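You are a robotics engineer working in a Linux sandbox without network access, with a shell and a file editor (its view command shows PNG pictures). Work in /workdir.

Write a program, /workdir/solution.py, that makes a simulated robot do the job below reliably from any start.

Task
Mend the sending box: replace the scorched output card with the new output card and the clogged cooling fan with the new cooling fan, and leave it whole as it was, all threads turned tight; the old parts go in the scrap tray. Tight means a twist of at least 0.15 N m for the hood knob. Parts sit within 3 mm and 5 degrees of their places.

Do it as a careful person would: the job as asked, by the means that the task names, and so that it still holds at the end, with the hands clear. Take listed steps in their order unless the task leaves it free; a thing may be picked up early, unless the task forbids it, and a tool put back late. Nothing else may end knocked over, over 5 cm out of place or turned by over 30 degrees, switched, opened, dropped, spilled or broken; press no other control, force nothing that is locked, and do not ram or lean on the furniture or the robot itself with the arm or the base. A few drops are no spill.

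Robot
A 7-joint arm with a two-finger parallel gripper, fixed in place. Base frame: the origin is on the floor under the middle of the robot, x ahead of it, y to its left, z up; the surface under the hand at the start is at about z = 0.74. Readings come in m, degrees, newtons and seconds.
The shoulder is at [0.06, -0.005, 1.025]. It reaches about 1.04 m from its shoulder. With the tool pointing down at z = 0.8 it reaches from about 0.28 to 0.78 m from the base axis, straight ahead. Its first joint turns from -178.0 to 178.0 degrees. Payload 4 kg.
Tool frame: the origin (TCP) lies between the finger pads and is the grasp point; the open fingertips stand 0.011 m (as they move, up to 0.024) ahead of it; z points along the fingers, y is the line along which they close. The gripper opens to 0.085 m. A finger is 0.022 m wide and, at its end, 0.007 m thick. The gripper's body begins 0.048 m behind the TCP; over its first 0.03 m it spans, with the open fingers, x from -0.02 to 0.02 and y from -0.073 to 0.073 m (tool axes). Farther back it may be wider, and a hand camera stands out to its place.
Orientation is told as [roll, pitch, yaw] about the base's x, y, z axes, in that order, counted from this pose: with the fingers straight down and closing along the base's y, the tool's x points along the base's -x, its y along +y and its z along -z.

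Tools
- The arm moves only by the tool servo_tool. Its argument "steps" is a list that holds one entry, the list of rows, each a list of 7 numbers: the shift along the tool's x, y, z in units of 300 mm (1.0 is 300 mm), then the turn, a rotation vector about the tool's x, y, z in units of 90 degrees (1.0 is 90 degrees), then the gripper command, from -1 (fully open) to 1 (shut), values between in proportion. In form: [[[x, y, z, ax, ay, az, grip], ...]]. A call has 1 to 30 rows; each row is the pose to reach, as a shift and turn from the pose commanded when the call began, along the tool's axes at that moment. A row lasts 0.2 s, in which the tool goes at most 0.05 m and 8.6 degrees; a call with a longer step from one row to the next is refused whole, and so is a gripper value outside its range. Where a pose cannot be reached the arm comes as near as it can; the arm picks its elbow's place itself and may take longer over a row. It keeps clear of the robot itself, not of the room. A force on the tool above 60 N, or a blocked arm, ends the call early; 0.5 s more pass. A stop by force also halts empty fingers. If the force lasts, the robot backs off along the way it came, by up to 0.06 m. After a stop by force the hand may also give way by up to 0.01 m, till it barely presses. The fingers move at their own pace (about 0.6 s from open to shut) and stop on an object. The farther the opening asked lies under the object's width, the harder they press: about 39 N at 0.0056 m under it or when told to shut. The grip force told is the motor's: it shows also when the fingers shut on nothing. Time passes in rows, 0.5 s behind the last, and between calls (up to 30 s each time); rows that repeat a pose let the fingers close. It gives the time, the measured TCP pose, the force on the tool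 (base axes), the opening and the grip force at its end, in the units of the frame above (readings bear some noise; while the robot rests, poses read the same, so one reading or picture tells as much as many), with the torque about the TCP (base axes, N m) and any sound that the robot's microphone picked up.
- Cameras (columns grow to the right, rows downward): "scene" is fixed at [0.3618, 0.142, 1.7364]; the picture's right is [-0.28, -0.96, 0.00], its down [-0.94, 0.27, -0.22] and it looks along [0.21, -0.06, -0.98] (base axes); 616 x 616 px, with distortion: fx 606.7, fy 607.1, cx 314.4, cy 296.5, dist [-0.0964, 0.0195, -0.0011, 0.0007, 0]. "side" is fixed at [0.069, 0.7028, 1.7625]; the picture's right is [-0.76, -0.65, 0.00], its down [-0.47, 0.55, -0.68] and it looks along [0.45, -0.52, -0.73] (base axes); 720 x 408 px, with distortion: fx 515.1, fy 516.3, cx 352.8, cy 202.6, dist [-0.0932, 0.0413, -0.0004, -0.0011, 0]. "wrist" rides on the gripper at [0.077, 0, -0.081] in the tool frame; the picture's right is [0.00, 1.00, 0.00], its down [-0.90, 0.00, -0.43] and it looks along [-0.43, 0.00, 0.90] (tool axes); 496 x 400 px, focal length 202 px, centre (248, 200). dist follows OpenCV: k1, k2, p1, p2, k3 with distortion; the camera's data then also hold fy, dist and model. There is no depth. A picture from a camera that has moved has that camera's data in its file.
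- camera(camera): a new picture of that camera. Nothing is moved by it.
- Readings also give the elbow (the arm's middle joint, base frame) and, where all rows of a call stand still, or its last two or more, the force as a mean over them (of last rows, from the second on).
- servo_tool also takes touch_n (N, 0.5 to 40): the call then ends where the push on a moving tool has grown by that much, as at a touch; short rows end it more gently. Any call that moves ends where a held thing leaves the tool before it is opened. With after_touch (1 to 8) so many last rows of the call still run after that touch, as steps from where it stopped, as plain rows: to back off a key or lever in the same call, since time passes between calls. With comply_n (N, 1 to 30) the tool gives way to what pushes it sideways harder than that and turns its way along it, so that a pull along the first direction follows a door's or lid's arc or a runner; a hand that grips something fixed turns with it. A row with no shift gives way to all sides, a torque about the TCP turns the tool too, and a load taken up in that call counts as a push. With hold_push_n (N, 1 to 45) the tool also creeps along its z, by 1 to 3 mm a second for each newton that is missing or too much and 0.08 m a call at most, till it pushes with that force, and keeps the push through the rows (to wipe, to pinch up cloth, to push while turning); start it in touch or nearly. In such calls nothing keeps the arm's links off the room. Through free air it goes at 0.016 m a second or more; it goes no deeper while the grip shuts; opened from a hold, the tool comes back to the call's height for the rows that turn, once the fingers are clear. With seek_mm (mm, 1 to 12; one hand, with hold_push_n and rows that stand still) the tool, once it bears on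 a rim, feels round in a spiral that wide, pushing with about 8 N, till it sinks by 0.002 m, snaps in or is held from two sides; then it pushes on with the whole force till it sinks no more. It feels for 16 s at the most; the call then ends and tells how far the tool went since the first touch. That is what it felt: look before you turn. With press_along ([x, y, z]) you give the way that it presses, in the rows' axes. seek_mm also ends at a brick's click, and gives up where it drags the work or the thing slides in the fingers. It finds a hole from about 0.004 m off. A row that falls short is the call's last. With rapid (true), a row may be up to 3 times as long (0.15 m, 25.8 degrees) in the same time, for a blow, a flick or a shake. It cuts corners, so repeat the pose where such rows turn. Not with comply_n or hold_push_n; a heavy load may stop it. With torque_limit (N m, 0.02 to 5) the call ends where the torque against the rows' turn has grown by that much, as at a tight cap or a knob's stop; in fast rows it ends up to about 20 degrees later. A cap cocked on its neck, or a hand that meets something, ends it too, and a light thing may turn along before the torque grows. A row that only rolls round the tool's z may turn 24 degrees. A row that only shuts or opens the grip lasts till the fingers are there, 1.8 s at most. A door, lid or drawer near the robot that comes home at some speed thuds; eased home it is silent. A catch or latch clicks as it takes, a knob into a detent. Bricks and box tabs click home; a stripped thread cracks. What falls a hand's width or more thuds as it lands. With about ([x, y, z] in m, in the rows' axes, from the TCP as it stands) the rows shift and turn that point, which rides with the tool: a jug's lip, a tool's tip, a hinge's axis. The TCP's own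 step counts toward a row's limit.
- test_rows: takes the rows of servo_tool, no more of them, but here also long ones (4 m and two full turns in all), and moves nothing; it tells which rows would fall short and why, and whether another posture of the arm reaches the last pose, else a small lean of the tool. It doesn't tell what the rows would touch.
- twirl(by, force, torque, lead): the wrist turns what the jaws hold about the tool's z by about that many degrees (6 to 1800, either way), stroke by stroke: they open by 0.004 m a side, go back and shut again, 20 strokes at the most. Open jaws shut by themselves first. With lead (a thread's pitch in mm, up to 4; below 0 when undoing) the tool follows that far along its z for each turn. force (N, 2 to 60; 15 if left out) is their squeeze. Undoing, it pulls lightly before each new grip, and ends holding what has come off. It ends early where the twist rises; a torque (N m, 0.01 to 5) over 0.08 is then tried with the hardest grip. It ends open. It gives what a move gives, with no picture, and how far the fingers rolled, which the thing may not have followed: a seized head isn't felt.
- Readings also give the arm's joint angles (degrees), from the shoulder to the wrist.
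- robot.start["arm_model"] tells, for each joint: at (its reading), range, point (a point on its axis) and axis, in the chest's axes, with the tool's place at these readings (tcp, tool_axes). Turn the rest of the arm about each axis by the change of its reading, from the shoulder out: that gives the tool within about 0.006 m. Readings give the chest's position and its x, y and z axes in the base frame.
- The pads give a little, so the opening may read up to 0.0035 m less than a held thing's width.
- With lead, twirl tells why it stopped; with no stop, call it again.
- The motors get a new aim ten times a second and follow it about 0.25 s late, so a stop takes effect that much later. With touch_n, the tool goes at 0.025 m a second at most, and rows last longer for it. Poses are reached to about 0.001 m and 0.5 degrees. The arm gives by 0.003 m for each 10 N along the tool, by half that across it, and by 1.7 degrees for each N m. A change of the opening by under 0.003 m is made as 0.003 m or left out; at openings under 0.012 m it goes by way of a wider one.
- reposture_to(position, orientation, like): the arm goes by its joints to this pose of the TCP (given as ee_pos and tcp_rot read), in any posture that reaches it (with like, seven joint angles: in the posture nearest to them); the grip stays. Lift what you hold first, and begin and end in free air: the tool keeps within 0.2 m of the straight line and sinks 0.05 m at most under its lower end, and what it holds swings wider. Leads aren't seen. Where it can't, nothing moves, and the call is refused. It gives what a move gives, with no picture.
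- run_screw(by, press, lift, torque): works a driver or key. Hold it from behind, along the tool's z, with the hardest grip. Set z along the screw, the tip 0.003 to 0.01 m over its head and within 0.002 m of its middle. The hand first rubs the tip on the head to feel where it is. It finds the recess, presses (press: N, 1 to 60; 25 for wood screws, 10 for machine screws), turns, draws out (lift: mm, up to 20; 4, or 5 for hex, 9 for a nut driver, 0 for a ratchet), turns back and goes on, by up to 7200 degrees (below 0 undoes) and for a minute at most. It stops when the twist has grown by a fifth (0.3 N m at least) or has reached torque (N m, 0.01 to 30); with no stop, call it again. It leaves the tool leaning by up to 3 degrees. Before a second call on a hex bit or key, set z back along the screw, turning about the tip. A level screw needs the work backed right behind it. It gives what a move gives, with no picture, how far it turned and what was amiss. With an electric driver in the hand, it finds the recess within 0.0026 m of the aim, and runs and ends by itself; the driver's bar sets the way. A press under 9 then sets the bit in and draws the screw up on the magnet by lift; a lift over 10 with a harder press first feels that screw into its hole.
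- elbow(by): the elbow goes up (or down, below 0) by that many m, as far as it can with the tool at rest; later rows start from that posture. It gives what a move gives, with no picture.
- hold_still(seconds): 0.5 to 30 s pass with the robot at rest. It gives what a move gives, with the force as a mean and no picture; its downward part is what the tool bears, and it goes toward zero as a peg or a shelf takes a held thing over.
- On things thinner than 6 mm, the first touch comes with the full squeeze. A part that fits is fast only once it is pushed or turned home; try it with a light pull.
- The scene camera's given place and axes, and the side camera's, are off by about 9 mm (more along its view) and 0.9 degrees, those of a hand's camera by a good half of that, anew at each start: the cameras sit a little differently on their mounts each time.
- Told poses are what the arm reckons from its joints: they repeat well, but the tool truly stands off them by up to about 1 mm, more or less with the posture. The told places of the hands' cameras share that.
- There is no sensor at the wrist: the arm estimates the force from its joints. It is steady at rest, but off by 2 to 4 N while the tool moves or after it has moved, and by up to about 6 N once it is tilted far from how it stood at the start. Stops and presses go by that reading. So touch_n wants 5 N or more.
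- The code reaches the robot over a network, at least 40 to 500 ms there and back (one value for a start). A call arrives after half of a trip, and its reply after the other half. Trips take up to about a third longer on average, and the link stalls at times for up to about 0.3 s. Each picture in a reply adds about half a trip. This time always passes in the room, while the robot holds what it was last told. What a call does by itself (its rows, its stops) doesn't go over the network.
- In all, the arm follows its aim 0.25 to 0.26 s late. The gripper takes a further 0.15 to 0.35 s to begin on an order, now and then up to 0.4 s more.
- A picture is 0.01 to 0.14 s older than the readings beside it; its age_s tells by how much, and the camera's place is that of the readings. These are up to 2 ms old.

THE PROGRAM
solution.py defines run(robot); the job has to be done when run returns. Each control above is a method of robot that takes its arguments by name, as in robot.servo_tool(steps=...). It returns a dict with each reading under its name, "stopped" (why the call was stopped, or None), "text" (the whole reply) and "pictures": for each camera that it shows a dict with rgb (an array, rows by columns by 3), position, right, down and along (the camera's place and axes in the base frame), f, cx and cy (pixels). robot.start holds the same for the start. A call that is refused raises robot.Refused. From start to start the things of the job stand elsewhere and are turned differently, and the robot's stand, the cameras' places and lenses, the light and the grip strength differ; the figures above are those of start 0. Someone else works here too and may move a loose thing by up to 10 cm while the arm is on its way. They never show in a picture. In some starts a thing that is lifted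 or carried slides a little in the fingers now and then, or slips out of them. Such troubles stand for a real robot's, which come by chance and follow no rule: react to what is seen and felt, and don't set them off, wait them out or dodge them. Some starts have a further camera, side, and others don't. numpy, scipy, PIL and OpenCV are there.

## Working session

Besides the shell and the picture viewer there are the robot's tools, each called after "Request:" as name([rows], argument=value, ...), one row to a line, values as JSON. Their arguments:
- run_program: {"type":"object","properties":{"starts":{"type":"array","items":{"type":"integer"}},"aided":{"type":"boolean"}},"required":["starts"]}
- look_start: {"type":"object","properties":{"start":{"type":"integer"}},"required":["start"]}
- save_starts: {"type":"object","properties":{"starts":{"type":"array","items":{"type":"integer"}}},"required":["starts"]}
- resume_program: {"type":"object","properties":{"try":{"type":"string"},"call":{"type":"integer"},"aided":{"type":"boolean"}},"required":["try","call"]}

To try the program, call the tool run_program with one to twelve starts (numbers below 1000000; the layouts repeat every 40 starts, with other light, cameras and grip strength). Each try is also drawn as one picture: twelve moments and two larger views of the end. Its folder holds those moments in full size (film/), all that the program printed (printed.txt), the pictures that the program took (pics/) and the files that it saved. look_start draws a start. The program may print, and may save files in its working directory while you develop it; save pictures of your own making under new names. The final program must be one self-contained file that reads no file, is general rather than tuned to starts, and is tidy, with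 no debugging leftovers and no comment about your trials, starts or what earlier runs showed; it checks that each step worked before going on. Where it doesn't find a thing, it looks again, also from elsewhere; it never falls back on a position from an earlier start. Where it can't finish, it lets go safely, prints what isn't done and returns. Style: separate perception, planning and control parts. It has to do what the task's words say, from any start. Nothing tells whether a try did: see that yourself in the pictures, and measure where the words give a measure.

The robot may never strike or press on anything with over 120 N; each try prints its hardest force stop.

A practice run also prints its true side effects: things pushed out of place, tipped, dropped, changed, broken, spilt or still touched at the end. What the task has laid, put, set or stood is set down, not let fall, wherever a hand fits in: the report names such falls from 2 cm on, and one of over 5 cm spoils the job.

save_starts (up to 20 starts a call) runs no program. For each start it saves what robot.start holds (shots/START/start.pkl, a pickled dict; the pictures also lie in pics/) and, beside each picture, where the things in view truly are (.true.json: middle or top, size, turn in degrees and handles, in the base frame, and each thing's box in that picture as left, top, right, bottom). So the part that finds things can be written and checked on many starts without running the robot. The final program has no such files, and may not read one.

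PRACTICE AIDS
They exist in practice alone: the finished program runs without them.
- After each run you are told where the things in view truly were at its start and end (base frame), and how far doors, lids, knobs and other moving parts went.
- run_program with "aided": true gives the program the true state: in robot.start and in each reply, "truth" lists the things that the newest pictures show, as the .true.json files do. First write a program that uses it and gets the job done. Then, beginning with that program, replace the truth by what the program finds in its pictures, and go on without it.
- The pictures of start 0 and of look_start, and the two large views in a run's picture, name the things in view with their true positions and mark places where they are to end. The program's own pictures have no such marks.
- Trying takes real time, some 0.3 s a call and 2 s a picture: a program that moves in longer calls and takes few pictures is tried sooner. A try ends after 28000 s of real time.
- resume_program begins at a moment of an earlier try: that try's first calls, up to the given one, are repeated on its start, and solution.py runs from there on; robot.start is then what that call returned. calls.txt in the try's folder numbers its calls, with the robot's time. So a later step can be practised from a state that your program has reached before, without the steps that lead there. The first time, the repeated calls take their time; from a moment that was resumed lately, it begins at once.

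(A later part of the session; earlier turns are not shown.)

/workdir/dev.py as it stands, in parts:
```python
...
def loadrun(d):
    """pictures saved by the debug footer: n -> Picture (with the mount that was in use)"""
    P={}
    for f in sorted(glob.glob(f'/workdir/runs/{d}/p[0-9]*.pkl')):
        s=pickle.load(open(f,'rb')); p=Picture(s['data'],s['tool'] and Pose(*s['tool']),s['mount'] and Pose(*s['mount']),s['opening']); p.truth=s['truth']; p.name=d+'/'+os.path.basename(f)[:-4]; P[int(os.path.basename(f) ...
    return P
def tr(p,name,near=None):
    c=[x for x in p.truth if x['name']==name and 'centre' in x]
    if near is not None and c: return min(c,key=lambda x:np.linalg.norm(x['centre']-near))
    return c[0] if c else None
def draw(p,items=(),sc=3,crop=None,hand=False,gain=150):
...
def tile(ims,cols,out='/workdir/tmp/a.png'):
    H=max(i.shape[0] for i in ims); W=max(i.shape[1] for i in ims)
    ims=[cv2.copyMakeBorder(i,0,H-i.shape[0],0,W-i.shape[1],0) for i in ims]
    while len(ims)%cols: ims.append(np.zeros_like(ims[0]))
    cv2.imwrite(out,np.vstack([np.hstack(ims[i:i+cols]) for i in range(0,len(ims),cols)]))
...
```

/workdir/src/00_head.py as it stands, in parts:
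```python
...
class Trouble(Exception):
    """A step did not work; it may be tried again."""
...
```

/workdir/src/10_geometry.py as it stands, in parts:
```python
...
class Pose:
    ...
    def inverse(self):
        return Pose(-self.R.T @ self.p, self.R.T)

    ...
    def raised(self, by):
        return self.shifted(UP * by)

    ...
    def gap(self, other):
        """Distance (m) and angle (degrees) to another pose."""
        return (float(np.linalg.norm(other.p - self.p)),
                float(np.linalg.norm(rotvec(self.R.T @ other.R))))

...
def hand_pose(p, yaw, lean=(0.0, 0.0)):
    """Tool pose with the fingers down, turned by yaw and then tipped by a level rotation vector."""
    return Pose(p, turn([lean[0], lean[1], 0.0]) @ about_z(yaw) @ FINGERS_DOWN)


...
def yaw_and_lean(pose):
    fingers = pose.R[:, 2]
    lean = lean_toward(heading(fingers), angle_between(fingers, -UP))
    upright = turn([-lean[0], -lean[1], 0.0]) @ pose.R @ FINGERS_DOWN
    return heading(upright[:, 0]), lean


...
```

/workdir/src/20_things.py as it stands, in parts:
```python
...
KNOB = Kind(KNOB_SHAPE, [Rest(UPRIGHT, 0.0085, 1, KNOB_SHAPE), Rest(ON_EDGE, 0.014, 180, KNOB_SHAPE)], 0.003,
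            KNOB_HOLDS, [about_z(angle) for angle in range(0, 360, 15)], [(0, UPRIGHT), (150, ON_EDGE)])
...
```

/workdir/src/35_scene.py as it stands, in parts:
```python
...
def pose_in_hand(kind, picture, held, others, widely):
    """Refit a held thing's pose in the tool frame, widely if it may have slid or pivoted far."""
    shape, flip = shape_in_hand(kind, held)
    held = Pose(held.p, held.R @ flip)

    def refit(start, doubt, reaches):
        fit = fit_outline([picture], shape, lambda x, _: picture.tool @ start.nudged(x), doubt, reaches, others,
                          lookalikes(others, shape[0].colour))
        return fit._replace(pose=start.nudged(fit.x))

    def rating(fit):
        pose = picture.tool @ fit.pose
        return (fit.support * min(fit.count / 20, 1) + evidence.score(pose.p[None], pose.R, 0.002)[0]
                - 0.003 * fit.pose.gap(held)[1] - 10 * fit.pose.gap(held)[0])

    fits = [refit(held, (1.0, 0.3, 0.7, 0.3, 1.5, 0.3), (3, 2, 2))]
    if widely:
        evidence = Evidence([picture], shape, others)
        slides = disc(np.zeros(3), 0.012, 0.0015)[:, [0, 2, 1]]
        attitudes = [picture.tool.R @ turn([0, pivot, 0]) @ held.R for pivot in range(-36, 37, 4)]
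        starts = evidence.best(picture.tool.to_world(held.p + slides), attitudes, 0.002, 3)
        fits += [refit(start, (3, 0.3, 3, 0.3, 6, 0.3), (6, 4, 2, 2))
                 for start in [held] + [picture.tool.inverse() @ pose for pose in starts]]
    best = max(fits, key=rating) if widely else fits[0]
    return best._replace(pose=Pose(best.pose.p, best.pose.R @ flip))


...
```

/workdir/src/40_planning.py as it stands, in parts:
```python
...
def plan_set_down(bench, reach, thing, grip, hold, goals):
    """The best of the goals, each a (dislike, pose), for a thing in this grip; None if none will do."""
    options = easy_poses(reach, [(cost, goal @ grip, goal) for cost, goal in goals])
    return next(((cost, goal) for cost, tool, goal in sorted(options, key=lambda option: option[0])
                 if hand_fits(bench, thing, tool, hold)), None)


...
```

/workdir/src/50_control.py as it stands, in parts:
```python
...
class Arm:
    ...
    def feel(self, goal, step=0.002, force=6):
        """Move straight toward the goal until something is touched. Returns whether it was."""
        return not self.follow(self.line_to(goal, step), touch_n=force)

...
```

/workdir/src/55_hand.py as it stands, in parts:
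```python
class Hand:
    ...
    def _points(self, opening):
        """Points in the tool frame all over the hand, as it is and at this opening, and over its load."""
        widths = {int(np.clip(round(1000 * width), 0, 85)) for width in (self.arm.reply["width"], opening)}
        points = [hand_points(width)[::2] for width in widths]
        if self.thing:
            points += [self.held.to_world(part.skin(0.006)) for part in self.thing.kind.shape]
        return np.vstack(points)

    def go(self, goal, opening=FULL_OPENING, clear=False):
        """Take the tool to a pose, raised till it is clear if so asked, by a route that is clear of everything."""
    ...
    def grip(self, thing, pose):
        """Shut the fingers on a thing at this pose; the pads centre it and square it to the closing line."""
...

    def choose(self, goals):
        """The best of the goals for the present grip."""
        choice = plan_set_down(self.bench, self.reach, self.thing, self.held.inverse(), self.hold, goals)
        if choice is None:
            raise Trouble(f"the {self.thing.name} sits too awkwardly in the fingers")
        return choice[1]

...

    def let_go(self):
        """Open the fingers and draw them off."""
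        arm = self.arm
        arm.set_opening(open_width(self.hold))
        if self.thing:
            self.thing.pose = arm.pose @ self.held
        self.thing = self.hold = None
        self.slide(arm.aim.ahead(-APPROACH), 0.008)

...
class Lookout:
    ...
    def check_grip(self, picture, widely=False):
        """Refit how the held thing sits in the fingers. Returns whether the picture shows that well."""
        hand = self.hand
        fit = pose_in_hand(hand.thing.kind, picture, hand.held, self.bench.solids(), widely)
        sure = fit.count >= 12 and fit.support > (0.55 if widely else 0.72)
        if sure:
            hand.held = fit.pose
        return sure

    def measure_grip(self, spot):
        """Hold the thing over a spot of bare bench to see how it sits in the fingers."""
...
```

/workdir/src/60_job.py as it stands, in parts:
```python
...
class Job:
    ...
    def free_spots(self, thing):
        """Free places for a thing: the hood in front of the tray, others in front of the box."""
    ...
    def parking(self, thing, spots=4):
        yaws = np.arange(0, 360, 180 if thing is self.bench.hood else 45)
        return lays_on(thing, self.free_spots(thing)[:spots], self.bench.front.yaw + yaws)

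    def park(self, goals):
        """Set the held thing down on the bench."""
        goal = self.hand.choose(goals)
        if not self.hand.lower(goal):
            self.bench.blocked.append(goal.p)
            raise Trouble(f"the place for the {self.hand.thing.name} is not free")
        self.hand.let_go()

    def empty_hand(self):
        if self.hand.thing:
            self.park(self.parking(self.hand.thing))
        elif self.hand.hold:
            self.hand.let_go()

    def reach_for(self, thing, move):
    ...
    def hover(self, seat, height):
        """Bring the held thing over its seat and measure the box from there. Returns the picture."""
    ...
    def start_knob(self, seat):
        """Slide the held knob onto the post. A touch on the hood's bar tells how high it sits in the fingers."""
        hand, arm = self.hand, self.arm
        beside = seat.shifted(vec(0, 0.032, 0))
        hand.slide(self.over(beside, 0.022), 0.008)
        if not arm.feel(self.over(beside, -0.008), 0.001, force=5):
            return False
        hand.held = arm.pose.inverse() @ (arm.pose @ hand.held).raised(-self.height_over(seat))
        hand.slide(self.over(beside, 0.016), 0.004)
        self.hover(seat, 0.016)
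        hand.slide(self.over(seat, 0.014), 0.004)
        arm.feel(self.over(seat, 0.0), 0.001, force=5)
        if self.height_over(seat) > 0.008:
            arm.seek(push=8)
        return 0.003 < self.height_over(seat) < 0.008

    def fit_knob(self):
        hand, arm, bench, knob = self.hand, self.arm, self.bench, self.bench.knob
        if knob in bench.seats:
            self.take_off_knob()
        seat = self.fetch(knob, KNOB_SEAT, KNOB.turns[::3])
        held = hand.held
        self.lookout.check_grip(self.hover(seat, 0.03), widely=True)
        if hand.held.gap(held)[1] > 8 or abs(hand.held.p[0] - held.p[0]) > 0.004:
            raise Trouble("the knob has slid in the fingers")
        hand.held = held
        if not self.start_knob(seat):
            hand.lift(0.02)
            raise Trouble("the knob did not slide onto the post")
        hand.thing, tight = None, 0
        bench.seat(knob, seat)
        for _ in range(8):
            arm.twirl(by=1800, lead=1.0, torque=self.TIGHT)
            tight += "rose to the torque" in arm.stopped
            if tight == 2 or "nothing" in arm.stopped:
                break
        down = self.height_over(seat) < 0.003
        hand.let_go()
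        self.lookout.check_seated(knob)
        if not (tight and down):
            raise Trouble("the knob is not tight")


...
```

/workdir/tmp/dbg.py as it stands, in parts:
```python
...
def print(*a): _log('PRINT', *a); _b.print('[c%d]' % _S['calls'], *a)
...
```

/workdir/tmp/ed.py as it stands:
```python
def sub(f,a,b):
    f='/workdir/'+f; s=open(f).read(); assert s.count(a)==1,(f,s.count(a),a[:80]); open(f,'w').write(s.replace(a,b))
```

```bash
cd /workdir && cat src/40_planning.py src/50_control.py; cat tmp/dbg.py; cat dev.py
```

```text
# ======================================================================
# Planning
# ======================================================================

class Reach:
    """What the arm can reach, reckoned with its elbow up."""

    def __init__(self, start):
        model = start["arm_model"]
        shoulder, elbow, wrist, tcp = (vec(*p) for p in (*model["point"][1:6:2], model["tcp"]))
        self.shoulder = vec(*start["chest position"]) + shoulder
        self.upper, self.fore = np.linalg.norm(elbow - shoulder), np.linalg.norm(wrist - elbow)
        self.hand = np.linalg.norm(tcp - wrist)
        self.longest = self.upper + self.fore - 0.012

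    def bearing(self, point):
        return heading(point - self.shoulder)

    def _to_wrist(self, tool):
        return tool.ahead(-self.hand).p - self.shoulder

    def wrist_angles(self, tool):
        """How far the wrist bends, and how far its last joint is from the middle of its range."""
        line = self._to_wrist(tool)
        span = min(np.linalg.norm(line), self.longest)
        along = (span ** 2 + self.upper ** 2 - self.fore ** 2) / (2 * span)
        upward = unit(UP - unit(line) * unit(line)[2])
        forearm = unit(line) * (span - along) - upward * np.sqrt(max(self.upper ** 2 - along ** 2, 0.0))
        return (angle_between(forearm, tool.R[:, 2]),
                angle_between(np.cross(tool.R[:, 2], forearm), tool.R[:, 1]))

    def allows(self, tool):
        bend, roll = self.wrist_angles(tool)
        return np.linalg.norm(self._to_wrist(tool)) <= self.longest and 12 < bend < 112 and roll < 150

    def nearest(self, tool):
        """The pose itself, or drawn level toward the shoulder until it is in reach."""
        line = self._to_wrist(tool)
        excess = np.hypot(*line[:2]) - np.sqrt(max(self.longest ** 2 - line[2] ** 2, 0.01))
        return tool.shifted(-max(excess, 0.0) * unit(line * (1, 1, 0)))

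    def glide(self, start, goal, step, roll=0.0):
        """Poses from start to goal, turning the way that keeps the last joint (now at roll) in range."""
        (yaw, lean), (goal_yaw, goal_lean) = yaw_and_lean(start), yaw_and_lean(goal)
        swing = wrap(goal_yaw - yaw)
        if abs(swing) > 10 or start.gap(goal)[0] > 0.05:
            middle = self.bearing(start.p) + 180
            goal_middle = middle + wrap(self.bearing(goal.p) + 180 - middle)
            swing = goal_middle + wrap(goal_yaw - goal_middle) - (middle + roll + wrap(yaw - middle - roll))
        count = int(np.ceil(max(1, start.gap(goal)[0] / step, (abs(swing) + np.linalg.norm(goal_lean - lean)) / 8)))
        return [hand_pose(start.p + (goal.p - start.p) * t, yaw + swing * t, lean + (goal_lean - lean) * t)
                for t in np.arange(1, count + 1) / count]


class Bench:
    """The work bench and what is believed to stand on it."""

    LEAFLET_GAP, LEAFLET_SLOPE, LOOSE_HEIGHT = 0.175, 0.5, 0.072

    def __init__(self):
        self.level = BENCH_LEVEL
        self.box, self.hood, self.knob = Thing("box", BOX), Thing("hood", HOOD), Thing("hood knob", KNOB)
        self.new_card, self.old_card = Thing("new card", NEW_CARD), Thing("scorched card", OLD_CARD)
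        self.new_fan, self.old_fan = Thing("new fan", NEW_FAN), Thing("clogged fan", OLD_FAN)
        self.sound_card, self.holder = Thing("sound card", NEW_CARD), Thing("spares holder", HOLDER)
        self.tray, self.puller = Thing("scrap tray", TRAY), Thing("module puller", PULLER)
        self.things = [value for value in vars(self).values() if isinstance(value, Thing)]
        self.seats = {}
        self.front = None       # frame at the box as first seen, x pointing away from the robot
        self.edges = []
        self.blocked = []       # places that looked free and were not

    def under(self, pose):
        """The upright pose on the bench under a pose."""
        return standing(pose.p, pose.yaw).at_height(self.level)

    def place_box(self, pose):
        self.box.pose = pose
        for thing, seat in self.seats.items():
            thing.pose = pose @ seat

    def seat(self, thing, seat):
        self.seats[thing] = seat
        thing.pose = self.box.pose @ seat

    def lose(self, thing, near):
        self.seats.pop(thing, None)
        thing.pose, thing.last = None, near

    def in_tray(self, thing):
        return bool(np.all(np.abs(self.tray.pose.to_local(thing.pose.p)) < (0.075, 0.055, 0.04)))

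    def stands_free(self, thing):
        """Whether a thing stands upright on the bench with room round it."""
        corners = corners_of(thing.kind.shape, thing.pose)
        return (thing.pose.tilt < 3 and corners[:, 2].min() < self.level + 0.003
                and self.on_bench(corners).all() and self.room(corners, [thing]) > 0.03)

    def solids(self, but=()):
        return [(thing.kind.shape, thing.pose) for thing in self.things if thing.pose is not None and thing not in but]

    def on_bench(self, points, margin=0.0):
        """Which points lie inside the bench's edges and in front of the leaflet."""
        inside = self.front.to_local(points)[:, 0] < self.LEAFLET_GAP + 0.03 - margin
        for normal, offset in self.edges:
            inside &= points @ normal < offset - margin
        return inside

    def _leaflet_room(self, points):
        """Distance to the slanted plane behind the box that the hand stays in front of."""
        loose = [self.front.to_local(thing.pose.p)[0] + 0.025 for thing in self.things if thing.pose is not None]
        local = self.front.to_local(points)
        room = max([self.LEAFLET_GAP, *loose]) + self.LEAFLET_SLOPE * local[:, 2] - local[:, 0]
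        return room.min() / np.hypot(1, self.LEAFLET_SLOPE)

    def room(self, points, but=()):
        """The least distance from the points to anything on the bench."""
        least = 1.0 if self.front is None else self._leaflet_room(points)
        points = points[points[:, 2] < self.level + 0.13]
        for shape, pose in self.solids(but):
            local = pose.to_local(points)
            local = local[np.abs(local).max(axis=1) < 0.16]
            if len(local):
                least = min(least, *(part.distance(local).min() for part in shape))
        return least

    def clear_of_all(self, points):
        """Whether the points are over all loose things and well off all that is known."""
        return points[:, 2].min() > self.level + self.LOOSE_HEIGHT and self.room(points) > 0.016


def raised_clear(bench, reach, tool, points):
    """The tool's pose, raised until the points (tool frame) are clear of everything."""
    while tool.p[2] < 1.1 and not bench.clear_of_all(tool.to_world(points)):
        tool = reach.nearest(tool.raised(0.01))
    return tool


def plan_route(bench, reach, start, goal, points, step, roll):
    """Poses that lead up, across and down again, with the points (tool frame) clear of everything."""
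    for height in np.arange(min(start.p[2], goal.p[2]), 1.1, 0.01):
        first, last = (reach.nearest(pose.at_height(max(height, pose.p[2]))) for pose in (start, goal))
        if all(bench.clear_of_all(pose.to_world(points)) for pose in [first, *reach.glide(first, last, 0.008, roll)[::-1]]):
            break
    across = reach.glide(first, last, step, roll)
    rise = reach.glide(start, start.at_height(first.p[2]), 0.02) if first.p[2] > start.p[2] + 1e-4 else []
    sink = reach.glide(goal.at_height(last.p[2]), goal, 0.02) if last.p[2] > goal.p[2] + 1e-4 else []
    legs = [[reach.nearest(pose) for pose in leg] for leg in (rise, across, sink) if leg]
    return [pose for leg in legs for pose in leg + leg[-1:]]


def view_poses(reach, point, swings=(-50, 50), height=0.10):
    """Tool poses from which the hand camera looks at a point from several sides."""
    return [reach.nearest(hand_pose(point + UP * height, reach.bearing(point) + 180 + swing)) for swing in swings]


def close_views(reach, thing, height):
    """Two tool poses from which the hand camera sees a thing's broad side, with a good base between."""
    centre, thinnest = thing.pose.p, thing.pose.R[:, np.argmin(thing.kind.shape[0].half)]
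    swings = np.arange(-135, 136, 15)
    poses = view_poses(reach, centre, swings, height)
    lines = [unit((pose @ CAMERA_MOUNT).p - centre) for pose in poses]
    merit = [min(abs(line @ thinnest), 0.4) - 0.0005 * abs(swing) for line, swing in zip(lines, swings)]
    pairs = [(i, j) for i, j in itertools.combinations(range(len(poses)), 2) if swings[j] - swings[i] <= 120]
    best = max(pairs, key=lambda pair: sum(merit[i] for i in pair) + 0.6 * np.linalg.norm(lines[pair[0]] - lines[pair[1]]))
    return [poses[i] for i in best]


# How to move a thing: its dislike, the thing's pose (of those that look alike), the tool's pose
# when it grips, and the hold.
Move = namedtuple("Move", "dislike pose tool hold")
APPROACH = 0.045
STEEPEST_LEAN = 62


def open_width(hold):
    return hold.width + 2 * hold.room


def grips_on(holds):
    """All the ways to grip a thing: (dislike, hold, the tool's pose in the thing's frame)."""
    for hold in holds:
        for side, lean, depth in itertools.product((-90, 90), hold.leans, hold.depths):
            tool = hand_pose((0, 0, hold.pivot), hold.across + side, lean_toward(hold.across + 90, lean))
            yield hold.cost + 2 * (hold.depths[0] - depth), hold, tool.ahead(depth / 1000 - fingertip_lead(hold.width))


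def easy_poses(reach, poses):
    """Those of the (dislike, tool pose, ...) entries that are in reach, with the dislike of their awkwardness added."""
    for cost, tool, *rest in poses:
        lean = angle_between(tool.R[:, 2], -UP)
        if lean < STEEPEST_LEAN and reach.allows(tool) and reach.allows(tool.raised(0.025)):
            yield (cost + lean / 2 + 0.02 * reach.wrist_angles(tool)[1], tool, *rest)


def hand_fits(bench, thing, tool, hold):
    """Whether the hand can come to this pose and close or open there."""
    for opening, back in ((hold.width, 0.0), (open_width(hold), 0.0), (open_width(hold), 0.02),
                          (open_width(hold), APPROACH)):
        points = tool.ahead(-back).to_world(hand_points(round(1000 * opening)))
        if points[:, 2].min() < bench.level + 0.0005 or bench.room(points, [thing]) < 0.002:
            return False
    return True


def plan_set_down(bench, reach, thing, grip, hold, goals):
    """The best of the goals, each a (dislike, pose), for a thing in this grip; None if none will do."""
    options = easy_poses(reach, [(cost, goal @ grip, goal) for cost, goal in goals])
    return next(((cost, goal) for cost, tool, goal in sorted(options, key=lambda option: option[0])
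                 if hand_fits(bench, thing, tool, hold)), None)


def plan_move(bench, reach, thing, pose, goals, firmly=False):
    """The best way to grip a thing at this pose and take it to one of the goals; None if there is none."""
    poses = [pose @ Pose(R=symmetry) for symmetry in thing.kind.turns]
    picks = []
    for cost, hold, grip in grips_on(hold for hold in thing.kind.holds if hold.firm or not firmly):
        picks += easy_poses(reach, [(cost, alike @ grip, alike, hold, grip) for alike in poses])
    set_down = functools.lru_cache(maxsize=None)(lambda grip, hold: plan_set_down(bench, reach, thing, grip, hold, goals))
    least, best = min(cost for cost, _ in goals), None
    for cost, tool, alike, hold, grip in sorted(picks, key=lambda pick: pick[0]):
        if best and cost + least >= best.dislike:
            break
        ending = hand_fits(bench, thing, tool, hold) and set_down(grip, hold)
        if ending and (best is None or cost + ending[0] < best.dislike):
            best = Move(cost + ending[0], alike, tool, hold)
    return best


def rate_stations(bench, reach, thing, stations, goals, firmly):
    """The stations, with the dislike of going on from each to one of the goals added."""
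    onward = [plan_move(bench, reach, thing, pose, goals, firmly) for _, pose in stations]
    return [(cost + (move.dislike if move else 300), pose) for (cost, pose), move in zip(stations, onward)]


def free_spots(bench, reach, thing, pictures, wish):
    """Points of bare bench with room for a thing, each with its dislike, the best first."""
    large = thing is bench.hood
    half = thing.kind.shape[0].half[:2] + 0.004 if large else np.full(2, thing.kind.shape[0].half.max() + 0.004)
    foot = vec(*[(x, y, 0) for x in np.linspace(-half[0], half[0], 9) for y in np.linspace(-half[1], half[1], 9)])
    spots = disc(wish, 0.3, 0.0125)
    spots = spots[np.abs(np.linalg.norm((spots - reach.shoulder)[:, :2], axis=1) - 0.495) < 0.165]
    points = (spots[:, None] + foot @ bench.front.R.T).reshape(-1, 3)
    unfit = 600 * (1 - plain_bench(pictures, points)) + 2000 * ~bench.on_bench(points, 0.0 if large else 0.04)
    cost = 300 * np.linalg.norm(spots - wish, axis=1) + unfit.reshape(len(spots), -1).mean(axis=1)
    for place in bench.blocked:
        cost += 1000 * (np.linalg.norm((spots - place)[:, :2], axis=1) < half.max())
    for other in bench.things:
        if other.pose is not None and other is not thing:
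            local = other.pose.to_local(points * (1, 1, 0) + UP * other.pose.p[2])
            gap = np.min([part.distance(local * (1, 1, 0) + UP * part.centre[2]) for part in other.kind.shape], axis=0)
            gap = gap.reshape(len(spots), -1).min(axis=1)
            wanted = 0.014 if large and other is bench.tray else 0.045
            cost += 60 * ramp(gap, wanted, 0.008) + 1000 * (gap < 0.008)
    return [(cost[i], spots[i]) for i in np.argsort(cost)[:4] if cost[i] < 400]


def lays_on(thing, spots, yaws):
    """Goals for a thing to be set down on one of the spots, each a (dislike, point)."""
    goals = []
    for (cost, spot), (dislike, axes), yaw in itertools.product(spots, thing.kind.lays, yaws):
        pose = Pose(spot, about_z(yaw) @ axes)
        goals.append((cost + dislike, pose.raised(spot[2] - corners_of(thing.kind.shape, pose)[:, 2].min())))
    return goals


def tray_places(bench, thing):
    """Goals in the scrap tray, away from its walls and from what lies in it."""
    others = [other.pose.p for other in bench.things if other not in (thing, bench.tray) and other.pose is not None]
    spots = bench.tray.pose.to_world([(x, 0, TRAY_FLOOR) for x in (-0.038, 0.0, 0.038)])
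    crowding = [sum(100 * ramp(np.linalg.norm((spot - other)[:2]), 0.075, 0.03) for other in others) for spot in spots]
    return lays_on(thing, list(zip(crowding + vec(0, 30, 0), spots)), bench.tray.pose.yaw + np.arange(0, 360, 90))


# ======================================================================
# Control
# ======================================================================

class Arm:
    """Moves the tool by poses in the base frame and watches over what it holds."""

    GIVE = 0.0003       # m that the arm yields for each N along the tool

    def __init__(self, robot):
        self.robot = robot
        self.mount = CAMERA_MOUNT
        self.opening = robot.start["width"]
        self.holding = None     # width of the held thing
        self._read(robot.start)
        self._forget_aim()
        self._camera_bias = told_eye(robot.start["pictures"]["wrist"]).p - (self.pose @ CAMERA_MOUNT).p

    def _read(self, reply):
        self.reply = reply
        self.pose = Pose(reply["ee_pos"],
                         Rotation.from_euler("xyz", reply["tcp_rot"], degrees=True).as_matrix() @ FINGERS_DOWN)
        self.force = vec(*reply["ft_force"])
        self.stopped = reply["stopped"] or ""
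        if self.holding and ("left the tool" in self.stopped or reply["width"] < self.holding - 0.0055):
            self.holding = None
            self._forget_aim()
            raise Dropped("the held thing slipped out of the fingers")

    def _forget_aim(self):
        """Rows count from the commanded pose, which is not told: start to estimate it anew."""
        self.aim, self._readings = self.pose, 0

    def _refine_aim(self):
        self._readings += 1
        gain = max(1 / self._readings, 0.12)
        self.aim = Pose(self.aim.p + gain * (self.pose.p - self.aim.p),
                        turn(gain * rotvec(self.pose.R @ self.aim.R.T)) @ self.aim.R)

    @property
    def roll(self):
        return self.reply["joint angles"][6]

    def heard(self, sound):
        return any(line.startswith("heard") and sound in line for line in self.reply["text"].splitlines())

    def follow(self, poses, **options):
        """Go through the poses, one a row. Returns False if the robot stopped on the way."""
        grip = float(np.clip(1 - 2 * self.opening / FULL_OPENING, -1, 1))
        while poses:
            steps = [self.aim.inverse() @ pose for pose in poses[:30]]
            steps = steps[:1] + list(itertools.takewhile(lambda step: np.linalg.norm(rotvec(step.R)) < 165, steps[1:]))
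            rows = [[*map(float, step.p / 0.3), *map(float, rotvec(step.R) / 90), grip] for step in steps]
            start, self.aim, poses = self.aim, poses[len(rows) - 1], poses[len(rows):]
            self._read(self.robot.servo_tool(steps=[rows], **options))
            if self.stopped:
                line = unit(self.aim.p - start.p)
                self.aim = self.aim.shifted(line * (line @ (self.pose.p - self.aim.p)))
                if "touch_n" not in options or self.aim.gap(self.pose)[0] > 0.003:
                    self._forget_aim()
                return False
        return True

    def travel(self, poses):
        """Go through poses in free air and come to rest at the last."""
        if not self.follow([*poses, poses[-1]]):
            raise Trouble("the arm was stopped: " + self.stopped)
        distance, angle = self.pose.gap(self.aim)
        if distance > 0.004 or angle > 2:
            self._forget_aim()
            raise Trouble("the arm fell short of its goal")
        self._refine_aim()

    def line_to(self, goal, step):
        start = self.aim
        distance, angle = start.gap(goal)
        count = int(np.ceil(max(1, distance / step, angle / 4)))
        swing = rotvec(goal.R @ start.R.T)
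        return [Pose(start.p + (goal.p - start.p) * t, turn(swing * t) @ start.R) for t in np.arange(1, count + 1) / count]

    def move(self, goal, step=0.01):
        self.travel(self.line_to(goal, step))

    def feel(self, goal, step=0.002, force=6):
        """Move straight toward the goal until something is touched. Returns whether it was."""
        return not self.follow(self.line_to(goal, step), touch_n=force)

    def seek(self, push):
        """Press down and feel round in a spiral until the held thing finds its hole."""
        self.follow([self.aim] * 2, hold_push_n=push, seek_mm=5, press_along=[*map(float, self.aim.R.T @ -UP)])
        self._forget_aim()

    def press(self, force, sound):
        """Press down step by step until the sound is heard or the force is reached; then ease off."""
        for _ in range(14):
            self.follow([self.aim.raised(-0.002)] * 2)
            if self.heard(sound) or self.force[2] > force:
                break
        heard = self.heard(sound)
        self.follow([self.aim.raised(min(self.GIVE * max(self.force[2] - 4, 0), 0.015))] * 2)
        return heard

    def set_opening(self, opening):
        self.opening, self.holding = opening, None
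        self.follow([self.aim] * 2)

    def close_on(self, width):
        """Shut the fingers. Returns whether they stopped on something of that width."""
        self.set_opening(0.0)
        if -0.004 < self.reply["width"] - width < 0.003:
            self.holding = width
        return self.holding is not None

    def twirl(self, **options):
        self.holding = None
        self._read(self.robot.twirl(**options))
        self._forget_aim()
        self.opening = 0.0 if self.reply["grip_force"] > 5 else self.reply["width"]

    def look(self, camera="wrist"):
        data = self.robot.camera(camera=camera)["pictures"][camera]
        if camera != "wrist":
            return Picture(data)
        tool = told_eye(data).shifted(-self._camera_bias) @ CAMERA_MOUNT.inverse()
        return Picture(data, tool, self.mount, self.reply["width"])




# ---------------- debug footer (development only) ----------------
import pickle as _pickle, builtins as _b, time as _time, traceback as _tb, sys as _sys
_f = open('log.txt', 'a')
np.set_printoptions(precision=2, suppress=True, linewidth=200)
def _log(*a): _b.print(*a, file=_f, flush=True)
def print(*a): _log('PRINT', *a); _b.print('[c%d]' % _S['calls'], *a)
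_S = {'calls': 0, 'pics': 0, 'job': None, 'truth': None}
def _where():
    f = _sys._getframe(2); names = []
    while f and f.f_code.co_name not in ('work', 'run', '_run'):
        if f.f_code.co_name not in ('follow', 'travel', 'slide', 'persist', '<lambda>', '<listcomp>', 'call', 'wrapped', 'look'): names.append(f.f_code.co_name)
        f = f.f_back
    return '>'.join(names[::-1])
class _Proxy:
    def __init__(s, r): s._r = r; s.start = dict(r.start); s.Refused = r.Refused
    def __getattr__(s, name):
        fn = getattr(s._r, name)
        def call(**kw):
            o = fn(**kw); _S['calls'] += 1
            if o.get('truth'): _S['truth'] = o['truth']
            if name == 'camera':
                _S['pics'] += 1
                _log('c%d PIC %d %s' % (_S['calls'], _S['pics'], _where()))
            elif 'ee_pos' in o:
                extra = [l for l in o['text'].split('\n') if not l.startswith(('chest', 'elbow', 'joint', 'time_s', 'ee_pos', 'tcp_rot', 'ft_force', 'torque', 'width', 'grip_force', 'mean force'))]
                q = o['joint angles']; extra = [l.replace('the force on the tool changed by as much as was asked', 'TOUCH').split('; the commanded')[0] for l in extra]
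                _log('c%d t%.0f' % (_S['calls'], o['time_s']), _where(), o['ee_pos'], o['tcp_rot'], 'F', o['ft_force'], 'w', o['width'], o['grip_force'], 'q', q[2], q[5], q[6], ' | '.join(extra)[:170])
            return o
        return call
def _P(p): return 'None' if p is None else '%s y%.1f t%.1f' % ((p.p * 1e3).round(1), p.yaw, p.tilt)
def _wrap(name, show):
    fn = globals()[name]
    def wrapped(*a, **k):
        t = _time.time(); r = fn(*a, **k)
        if not (name == 'plan_move' and _sys._getframe(1).f_code.co_name in ('rate_stations', '<listcomp>')): _log('   ', name, show(r, *a), '%.1fs' % (_time.time() - t))
        return r
    globals()[name] = wrapped
def _kind(k): return [n for n, v in globals().items() if v is k and n.isupper()][0]
_wrap('search', lambda r, k, *a: _kind(k) + (' None' if r is None else ' %s score %.2f supp %.2f' % (_P(r.pose), r.score, r.support)))
_wrap('calibrate', lambda r, *a: '%s supp %.2f' % (r[1].x, r[1].support))
_wrap('pose_in_hand', lambda r, k, p, h, *a: '%s %s moved %s rot %s supp %.2f n %d spread %s' % (_kind(k), (r.pose.p * 1e3).round(1), (r.pose.p - h.p) * 1e3, rotvec(r.pose.R @ h.R.T), r.support, r.count, r.spread[[0, 2, 4]]))
_wrap('plan_move', lambda r, b, re, t, *a: t.name + (' None' if r is None else ' hold %d dislike %.0f yaw %.0f lean %s' % (t.kind.holds.index(r.hold), r.dislike, *yaw_and_lean(r.tool))))
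_wrap('search_tumbled', lambda r, k, *a: _kind(k) + (' None' if r is None else ' %s score %.2f supp %.2f' % (_P(r.pose), r.score, r.support)))
_ho = Hand.height_over
def _height_over(self, pose):
    r = _ho(self, pose); s = (r and round(r * 1e3, 1), _S['calls'])
    if s != _S.get('ho'): _log('    height_over', s[0], 'off', pose.to_local((self.arm.pose @ self.held).p)[:2] * 1e3)
    _S['ho'] = s; return r
Hand.height_over = _height_over
_wrap('bench_edge', lambda r, p, c, *a: 'None' if r is None else '%.0f at %.3f' % (heading(r[0]), r[1] - r[0] @ c))
_wrap('card_blueness', lambda r, *a: '%.2f' % r)
_fit_pose = fit_pose
def fit_pose(*a, **k):
    r = _fit_pose(*a, **k); who = _sys._getframe(1).f_code.co_name
    if who == 'sighting': who = _sys._getframe(2).f_code.co_name
    if who not in ('search', '<listcomp>', '<genexpr>') or _sys._getframe(2).f_code.co_name == 'confirm': _log('    fit', who, _P(r.pose), 'x', r.x, 'supp %.2f n %d' % (r.support, r.count))
    return r
_pic_init = Picture.__init__
def _picture_init(self, data, tool=None, mount=None, opening=None):
    _pic_init(self, data, tool, mount, opening); t = lambda p: p and (p.p, p.R); self._data = dict(data)
    _pickle.dump({'data': dict(data), 'tool': t(tool), 'mount': t(mount), 'opening': opening, 'truth': _S['truth']}, open('p%03d.pkl' % _S['pics'], 'wb'))
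Picture.__init__ = _picture_init
_init = Job.__init__
def _job_init(self, robot): _S['job'] = self; _init(self, robot)
Job.__init__ = _job_init
def _t(p): return p and (p.p, p.R)
def _state(job):
    b, h = job.bench, job.hand; N = {id(v): k for k, v in vars(b).items() if isinstance(v, Thing)}
    return dict(start=job.robot.start, mount=_t(job.arm.mount), level=b.level, front=_t(b.front), edges=b.edges, steps=len(job.steps), opening=job.arm.opening,
                poses={k: _t(getattr(b, k).pose) for k in N.values()}, seats={N[id(t)]: _t(p) for t, p in b.seats.items()},
                slot=job.slot and CARD_SLOTS.index(job.slot), overview=[(p._data, _t(p.tool), p.opening) for p in job.lookout.survey])
def _restore(job, s, now):
    b = job.bench; P = lambda t: t and Pose(*t)
    job.arm.mount, b.level, b.front, b.edges, job.arm.opening = P(s['mount']), s['level'], P(s['front']), s['edges'], s['opening']
    for k, t in s['poses'].items(): getattr(b, k).pose = P(t)
    b.seats = {getattr(b, k): P(t) for k, t in s['seats'].items()}
    job.slot = None if s['slot'] is None else CARD_SLOTS[s['slot']]
    job.lookout.survey = [Picture(d, P(t), job.arm.mount, o) for d, t, o in s['overview']]
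    if b.tray.pose: job.lookout.views[b.tray] = (Sighting(b.tray.pose, TRAY.rests[0].shape, RESTING, 1, 1), job.lookout.survey)
    job.steps = job.steps[-s['steps']:]
    if 'ee_pos' not in now: now = job.robot.hold_still(seconds=0.5)
    job.arm._read(now); job.arm._forget_aim()
class _Steps(list):
    def pop(s, i):
        r = list.pop(s, i); _log('=== done', r[0], 'c%d' % _S['calls'])
        _pickle.dump(_state(_S['job']), open('state_c%d.pkl' % _S['calls'], 'wb')); return r
_RESUME = None; _HOOK = None
_work = Job.work
def _job_work(self):
    if _RESUME: _restore(self, _S['state'], _S['now'])
    self.steps = _Steps(self.steps)
    if _HOOK: return _HOOK(self)
    _work(self)
Job.work = _job_work
_run = run
def run(robot):
    proxy = _Proxy(robot)
    if _RESUME:
        _S['state'] = _pickle.load(open(_RESUME, 'rb')); _S['now'] = robot.start; proxy.start = _S['state']['start']
    try: _run(proxy)
    except Exception: _log(_tb.format_exc()); _b.print(_tb.format_exc()[-700:])
import glob,pickle,json,sys,os,time
for f in sorted(glob.glob('/workdir/src/*.py')): exec(compile(open(f).read(),f,'exec'))
def loadold(f,mount=CAMERA_MOUNT):
    s=pickle.load(open(f,'rb')); cam='scene' if 'dist' in s['pic'] else 'wrist'
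    p=Picture(s['pic']) if cam=='scene' else Picture(s['pic'],Pose(s['p'],told_eye(s['pic']).R@CAMERA_MOUNT.R.T),mount,s['width']); p.truth=s.get('truth'); p.name='/'.join(f.split('/')[-2:])[:-4]
    return p
def load012(s):
    c=pickle.load(open('/workdir/tmp/cal.pkl','rb'))[s]; m=CAMERA_MOUNT@Pose(c[0][:3]/1e3,turn(c[0][3:]))
    return {os.path.basename(f)[:-4]:loadold(f,m) for f in sorted(glob.glob(f'/workdir/runs/012_start{s}/*.pkl'))},Pose(*c[1:])
def loadrun(d):
    """pictures saved by the debug footer: n -> Picture (with the mount that was in use)"""
    P={}
    for f in sorted(glob.glob(f'/workdir/runs/{d}/p[0-9]*.pkl')):
        s=pickle.load(open(f,'rb')); p=Picture(s['data'],s['tool'] and Pose(*s['tool']),s['mount'] and Pose(*s['mount']),s['opening']); p.truth=s['truth']; p.name=d+'/'+os.path.basename(f)[:-4]; P[int(os.path.basename(f)[1:4])]=p
    return P
def tr(p,name,near=None):
    c=[x for x in p.truth if x['name']==name and 'centre' in x]
    if near is not None and c: return min(c,key=lambda x:np.linalg.norm(x['centre']-near))
    return c[0] if c else None
def draw(p,items=(),sc=3,crop=None,hand=False,gain=150):
    im=np.clip(p.rgb[:,:,::-1]*gain,0,255).astype(np.uint8)
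    im=cv2.resize(im,None,fx=sc,fy=sc,interpolation=cv2.INTER_CUBIC)
    for shape,pose in items:
        pts,px,n,f=outline_points(p,shape,pose)
        if len(px):
            off,st=edge_offsets(p,px,n,f,2)
            for q,o,s in zip(px,off,st): cv2.circle(im,tuple(np.round(((q+0.5)*sc-0.5)*16).astype(int)),14,(0,255,0) if abs(o)<1 and s>0.025 else (0,0,255),-1,cv2.LINE_AA,4)
    if hand:
        for part in hand_shape(p.opening)[1:]:
            E=p.project(p.tool.to_world(part.points))[part.ends][part.rim(p.tool.to_local(p.eye.p))]
            for u,v in E: cv2.line(im,tuple(((u+.5)*sc).astype(int)),tuple(((v+.5)*sc).astype(int)),(255,255,0),1)
    if crop is not None: x0,y0,x1,y1=crop; im=im[int(y0*sc):int(y1*sc),int(x0*sc):int(x1*sc)]
    im=np.ascontiguousarray(im); cv2.putText(im,getattr(p,'name',''),(4,14),0,0.45,(0,255,255),1)
    return im
def around(p,pt,w=60,h=55):
    c=np.clip(p.project(pt),(w,h),p.size-(w,h)); return (c[0]-w,c[1]-h,c[0]+w,c[1]+h)
def tile(ims,cols,out='/workdir/tmp/a.png'):
    H=max(i.shape[0] for i in ims); W=max(i.shape[1] for i in ims)
    ims=[cv2.copyMakeBorder(i,0,H-i.shape[0],0,W-i.shape[1],0) for i in ims]
    while len(ims)%cols: ims.append(np.zeros_like(ims[0]))
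    cv2.imwrite(out,np.vstack([np.hstack(ims[i:i+cols]) for i in range(0,len(ims),cols)]))
np.set_printoptions(precision=3,suppress=True,linewidth=160)
def loadstate(f):
    s=pickle.load(open('/workdir/runs/'+f,'rb')); b=Bench(); P=lambda t: t and Pose(*t)
    b.level,b.front,b.edges=s['level'],P(s['front']),s['edges']
    for k,t in s['poses'].items(): getattr(b,k).pose=P(t)
    b.seats={getattr(b,k):P(t) for k,t in s['seats'].items()}
    return b,Reach(s['start']),[Picture(d,P(t),P(s['mount']),o) for d,t,o in s['overview']]
```

```bash
cd /workdir && ls runs/024_start1 runs/024_start5 | grep -v '^p[0-9]' ; tail -45 runs/024_start1/log.txt | cut -c1-260
```

```text
runs/024_start1:
calls.txt
film
film.png
log.txt
pics
printed.txt
solution.py
state_c106.pkl
state_c127.pkl
state_c13.pkl
state_c151.pkl
state_c177.pkl
state_c19.pkl
state_c35.pkl
state_c51.pkl
state_c55.pkl
state_c76.pkl

runs/024_start5:
calls.txt
film
film.png
log.txt
pics
printed.txt
solution.py
state_c104.pkl
state_c125.pkl
state_c13.pkl
state_c151.pkl
state_c176.pkl
state_c19.pkl
state_c35.pkl
state_c50.pkl
state_c54.pkl
state_c75.pkl
c170 t521 fit_hood [0.6239, 0.032, 0.9416] [0.0, 0.2, -90.4] F [0.4, -1.6, -2.4] w 0.03 36.3 q -28.0 73.7 73.6 
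c171 t527 fit_hood>feel [0.6246, 0.0318, 0.8381] [0.0, 0.2, -90.4] F [0.2, -1.5, 0.0] w 0.03 36.7 q -25.6 59.6 71.0 stopped in row 28: TOUCH
    height_over 0.4 off [ 0.73 -0.36]
c172 t529 fit_hood>let_go>set_opening [0.6243, 0.0325, 0.8382] [0.0, 0.2, -90.4] F [0.2, -1.8, 1.5] w 0.0524 0.1 q -25.6 59.6 71.0 
c173 t531 fit_hood>let_go [0.6244, 0.0322, 0.883] [0.0, 0.2, -90.4] F [0.3, -1.7, -0.6] w 0.0524 0.0 q -26.6 65.5 72.2 
c174 t533 fit_hood>check_seated>find_box>look_from>go [0.6245, 0.0317, 0.909] [-0.1, -0.1, -126.4] F [0.0, -1.2, 0.5] w 0.0851 0.1 q -17.9 67.9 41.4 
c175 PIC 50 fit_hood>check_seated>find_box>look_from
c176 t536 fit_hood>check_seated>find_box>look_from>go [0.6246, 0.0322, 0.9083] [0.2, 0.0, 133.9] F [0.8, -2.1, 0.3] w 0.0851 0.0 q 7.1 67.2 -45.7 
c177 PIC 51 fit_hood>check_seated>find_box>look_from
    fit measure_box [624.7  31.7 738.6] y-1.0 t0.2 x [ 0.32 -0.07  0.17  0.08 -0.21 -0.27] supp 0.99 n 686
    fit check_seated [624.6  31.7 745.5] y-1.0 t0.1 x [-0.07 -0.    0.12  0.02 -0.14 -0.02] supp 1.00 n 435
=== done put the hood back c177
c178 t539 fit_knob>fetch>find>inspect>look_from>go [0.4943, 0.0135, 0.8549] [0.2, 0.0, 77.4] F [1.5, -0.5, -0.7] w 0.0851 0.0 q 21.4 46.4 -89.9 
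c179 PIC 52 fit_knob>fetch>find>inspect>look_from
c180 t544 fit_knob>fetch>find>inspect>look_from>go [0.4944, 0.0134, 0.8547] [0.1, 0.1, -162.4] F [-0.3, -1.4, 1.0] w 0.0851 0.1 q -12.4 45.0 7.3 
c181 PIC 53 fit_knob>fetch>find>inspect>look_from
    search KNOB [494.2  13.1 746.3] y-1.5 t0.0 score 0.99 supp 0.91 0.3s
    plan_move hood knob hold 0 dislike 0 yaw 179 lean [0. 0.] 0.1s
c182 t546 fit_knob>fetch>pick_up>take>reach_for>go [0.4944, 0.0129, 0.8094] [0.0, 0.0, 178.6] F [-0.9, -2.2, 0.7] w 0.0505 0.0 q -6.3 37.7 -8.4 
c183 PIC 54 fit_knob>fetch>pick_up>take>reach_for>confirm
    fit <genexpr> [493.7  13.  745.9] y-91.5 t0.0 x [-0.5  -0.13 -0.36  0.    0.   -0.  ] supp 1.00 n 30
    fit <genexpr> [494.   13.  746.2] y-91.5 t0.0 x [-0.17 -0.1  -0.06  0.    0.   -0.02] supp 0.94 n 86
c184 t548 fit_knob>fetch>pick_up>take>reach_for>close_in [0.4939, 0.0127, 0.7945] [0.0, 0.0, 178.6] F [-0.2, -1.3, 1.6] w 0.0505 0.0 q -5.9 35.4 -8.6 
c185 t550 fit_knob>fetch>pick_up>take>reach_for>close_in>feel [0.4934, 0.0131, 0.7654] [0.0, 0.0, 178.6] F [-0.3, -0.2, 1.4] w 0.0505 0.0 q -5.2 31.0 -9.0 
c186 t551 fit_knob>fetch>pick_up>take>reach_for>close_in>move [0.4937, 0.0131, 0.7658] [0.0, 0.0, 178.6] F [-0.3, -0.2, 1.5] w 0.0505 0.0 q -5.2 31.0 -9.0 
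c187 t553 fit_knob>fetch>pick_up>take>grip>close_on>set_opening [0.4939, 0.0131, 0.7653] [0.0, 0.0, 178.6] F [-1.0, -0.3, 1.3] w 0.0281 36.6 q -5.2 31.0 -9.0 
c188 t555 fit_knob>fetch>pick_up>take>lift [0.4938, 0.0127, 0.7934] [0.0, 0.0, 178.6] F [1.0, -1.7, -0.1] w 0.0281 36.7 q -5.8 35.1 -8.5 
c189 t559 fit_knob>hover>go [0.6247, 0.0318, 0.8828] [0.0, -0.1, 179.1] F [-0.8, -1.8, 0.2] w 0.0281 36.3 q -6.0 63.4 -7.2 
c190 PIC 55 fit_knob>hover
    fit measure_box [624.3  31.6 738.4] y-0.9 t0.1 x [-0.34 -0.13  0.06  0.08 -0.05  0.06] supp 0.95 n 332
    pose_in_hand KNOB [ 3.8  0.  15.4] moved [ 3.71  0.   -3.67] rot [  0.   -26.87  -0.  ] supp 1.00 n 32 spread [0.56 0.63 1.46] 0.2s
PRINT screw the hood knob on tight: the knob has slid in the fingers
PRINT screw the hood knob on tight: the hood knob sits too awkwardly in the fingers
PRINT screw the hood knob on tight: the hood knob sits too awkwardly in the fingers
PRINT screw the hood knob on tight: the hood knob sits too awkwardly in the fingers
PRINT screw the hood knob on tight: the hood knob sits too awkwardly in the fingers
PRINT screw the hood knob on tight: the hood knob sits too awkwardly in the fingers
PRINT Giving up: could not screw the hood knob on tight. Not done: screw the hood knob on tight.
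PRINT draw the hand clear: the hood knob sits too awkwardly in the fingers
PRINT draw the hand clear: the hood knob sits too awkwardly in the fingers
PRINT draw the hand clear: the hood knob sits too awkwardly in the fingers
PRINT draw the hand clear: the hood knob sits too awkwardly in the fingers
PRINT draw the hand clear: the hood knob sits too awkwardly in the fingers
PRINT draw the hand clear: the hood knob sits too awkwardly in the fingers
PRINT Giving up: could not draw the hand clear.
```

```bash
cd /workdir && cat > tmp/v1.py <<'E'
from dev import *
ims=[]
for d in ('024_start1','024_start5'):
    P=loadrun(d); n=max(P); p=P[n]
    t=tr(p,'hood knob'); print(d,n,t, p.tool.p)
    ims.append(draw(p,[],sc=4,crop=(170,170,330,300)))
tile(ims,2)
E
./py tmp/v1.py
```

```text
024_start1 55 {'name': 'hood knob', 'centre': [0.626, 0.031, 0.866], 'size': [0.028, 0.028, 0.017], 'yaw': 90.0, 'tilt': 0, 'foot_top_z': [0.858, 0.875]} [0.625 0.031 0.883]
024_start5 56 {'name': 'hood knob', 'centre': [0.675, -0.07, 0.866], 'size': [0.028, 0.028, 0.017], 'yaw': -77.0, 'tilt': 0, 'foot_top_z': [0.858, 0.875]} [ 0.675 -0.07   0.885]
```

View /workdir/tmp/a.png

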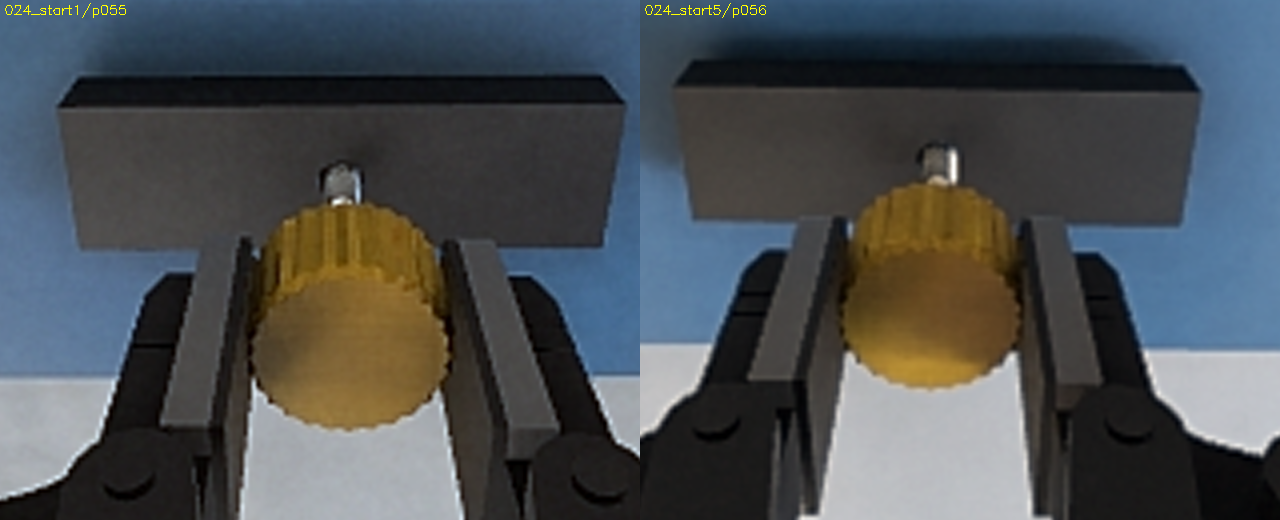

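```bash
cd /workdir && cat tmp/ed.py && cat > tmp/e1.py <<'E'
from ed import sub
sub('src/35_scene.py','''    fits = [refit(held, (1.0, 0.3, 0.7, 0.3, 1.5, 0.3), (3, 2, 2))]
''','''    if kind is KNOB:    # one view of a round thing tells only how far it sits off the fingers' middle
        return refit(held, (3, 0.2, 0.1, 0.1, 0.1, 0.1), (8, 4, 2, 2))
    fits = [refit(held, (1.0, 0.3, 0.7, 0.3, 1.5, 0.3), (3, 2, 2))]
''')
sub('src/60_job.py','''        held = hand.held
        self.lookout.check_grip(self.hover(seat, 0.03), widely=True)
        if hand.held.gap(held)[1] > 8 or abs(hand.held.p[0] - held.p[0]) > 0.004:
            raise Trouble("the knob has slid in the fingers")
        hand.held = held
''','''        self.hover(seat, 0.03)
''')
sub('src/60_job.py','''        self.hover(seat, 0.016)
''','''        self.lookout.check_grip(self.hover(seat, 0.016))
''')
sub('src/60_job.py','''        if self.hand.thing:
            self.park(self.parking(self.hand.thing))
        elif self.hand.hold:
            self.hand.let_go()
''','''        hand = self.hand
        if hand.thing and hand.best_of(self.parking(hand.thing)):
            self.park(self.parking(hand.thing))
        elif hand.thing:
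            hand.lower_as_held(self.free_spots(hand.thing)[0][1])
        if hand.hold:
            hand.let_go()
''')
sub('src/55_hand.py','''    def choose(self, goals):
        """The best of the goals for the present grip."""
        choice = plan_set_down(self.bench, self.reach, self.thing, self.held.inverse(), self.hold, goals)
        if choice is None:
''','''    def best_of(self, goals):
        """The best of the goals for the present grip, as (dislike, pose); None if none will do."""
        return plan_set_down(self.bench, self.reach, self.thing, self.held.inverse(), self.hold, goals)

    def choose(self, goals):
        choice = self.best_of(goals)
        if choice is None:
''')
sub('src/55_hand.py','''    def let_go(self):
''','''    def lower_as_held(self, spot):
        """With the fingers straight down, lower the held thing over a spot until it or they touch."""
        tool = hand_pose(spot, yaw_and_lean(self.arm.aim)[0])
        tool = tool.raised(self._points(self.hold.width)[:, 2].max())
        self.go(tool.raised(0.035))
        self.arm.feel(tool.raised(-0.016))

    def let_go(self):
''')
E
cd tmp && cd .. && PYTHONPATH=tmp:$PYTHONPATH python3 tmp/e1.py; cat > tmp/r.py <<'E'
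_RESUME='/workdir/runs/024_start1/state_c177.pkl'
E
./build.sh dbg tmp/r.py; cat py build.sh
```

```text
def sub(f,a,b):
    f='/workdir/'+f; s=open(f).read(); assert s.count(a)==1,(f,s.count(a),a[:80]); open(f,'w').write(s.replace(a,b))
1985 solution.py
#!/bin/sh
cd /workdir; PYTHONPATH=/workdir:/workdir/tmp:$PYTHONPATH exec python3 "$@"
#!/bin/sh
# ./build.sh [dbg [extra files]] -> solution.py
cd /workdir; cat src/*.py > solution.py
if [ "$1" = dbg ]; then shift; cat tmp/dbg.py "$@" >> solution.py; fi
python3 -m py_compile solution.py && wc -l solution.py
```

Request:
resume_program(try="024_start1", call=177, aided=true)

```text
start 1: the program ran to its end; ended at 782 s after 31 calls; force stops 0; side effects: none; picture: runs/025_start1/film.png
truly, at the start (base frame, m): cooling fan middle [0.74, 0.087, 0.765], turned 163.0 degrees; sending box hood middle [0.625, 0.03, 0.787], turned -90.0 degrees; output card middle [0.708, 0.222, 0.766], turned -108.0 degrees; hood knob middle [0.625, 0.03, 0.835], turned -90.0 degrees; scrap tray top [0.63, -0.205, 0.744], turned -90.0 degrees; scrap tray middle [0.63, -0.205, 0.755], turned -90.0 degrees; sending box middle [0.625, 0.03, 0.788], turned -90.0 degrees; module puller middle [0.76, 0.01, 0.772], turned 180.0 degrees; cloth middle [0.612, -0.471, 0.762], its own corners [[0.505, -0.424, 0.745], [0.555, -0.495, 0.741], [0.656, -0.557, 0.741], [0.617, -0.411, 0.742]], 23% lying open
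truly, at the end (base frame, m): cooling fan middle [0.625, -0.031, 0.78], turned 90.0 degrees; sending box hood middle [0.625, 0.031, 0.787], turned -90.0 degrees; output card middle [0.599, 0.077, 0.779], turned -91.0 degrees; hood knob middle [0.625, 0.031, 0.835], turned 71.0 degrees; scorched output card middle [0.666, -0.209, 0.747], turned 179.0 degrees; clogged cooling fan middle [0.589, -0.205, 0.769], turned 0.0 degrees; scrap tray top [0.63, -0.205, 0.744], turned -90.0 degrees; sending box middle [0.625, 0.031, 0.788], turned -90.0 degrees; module puller middle [0.76, 0.01, 0.772], turned 180.0 degrees; spares holder middle [0.708, 0.222, 0.751], turned -109.0 degrees; scrap tray middle [0.63, -0.205, 0.755], turned -90.0 degrees; sending box leaflet middle [0.935, -0.004, 0.873], turned -80.0 degrees
[c30] The box is mended.
```

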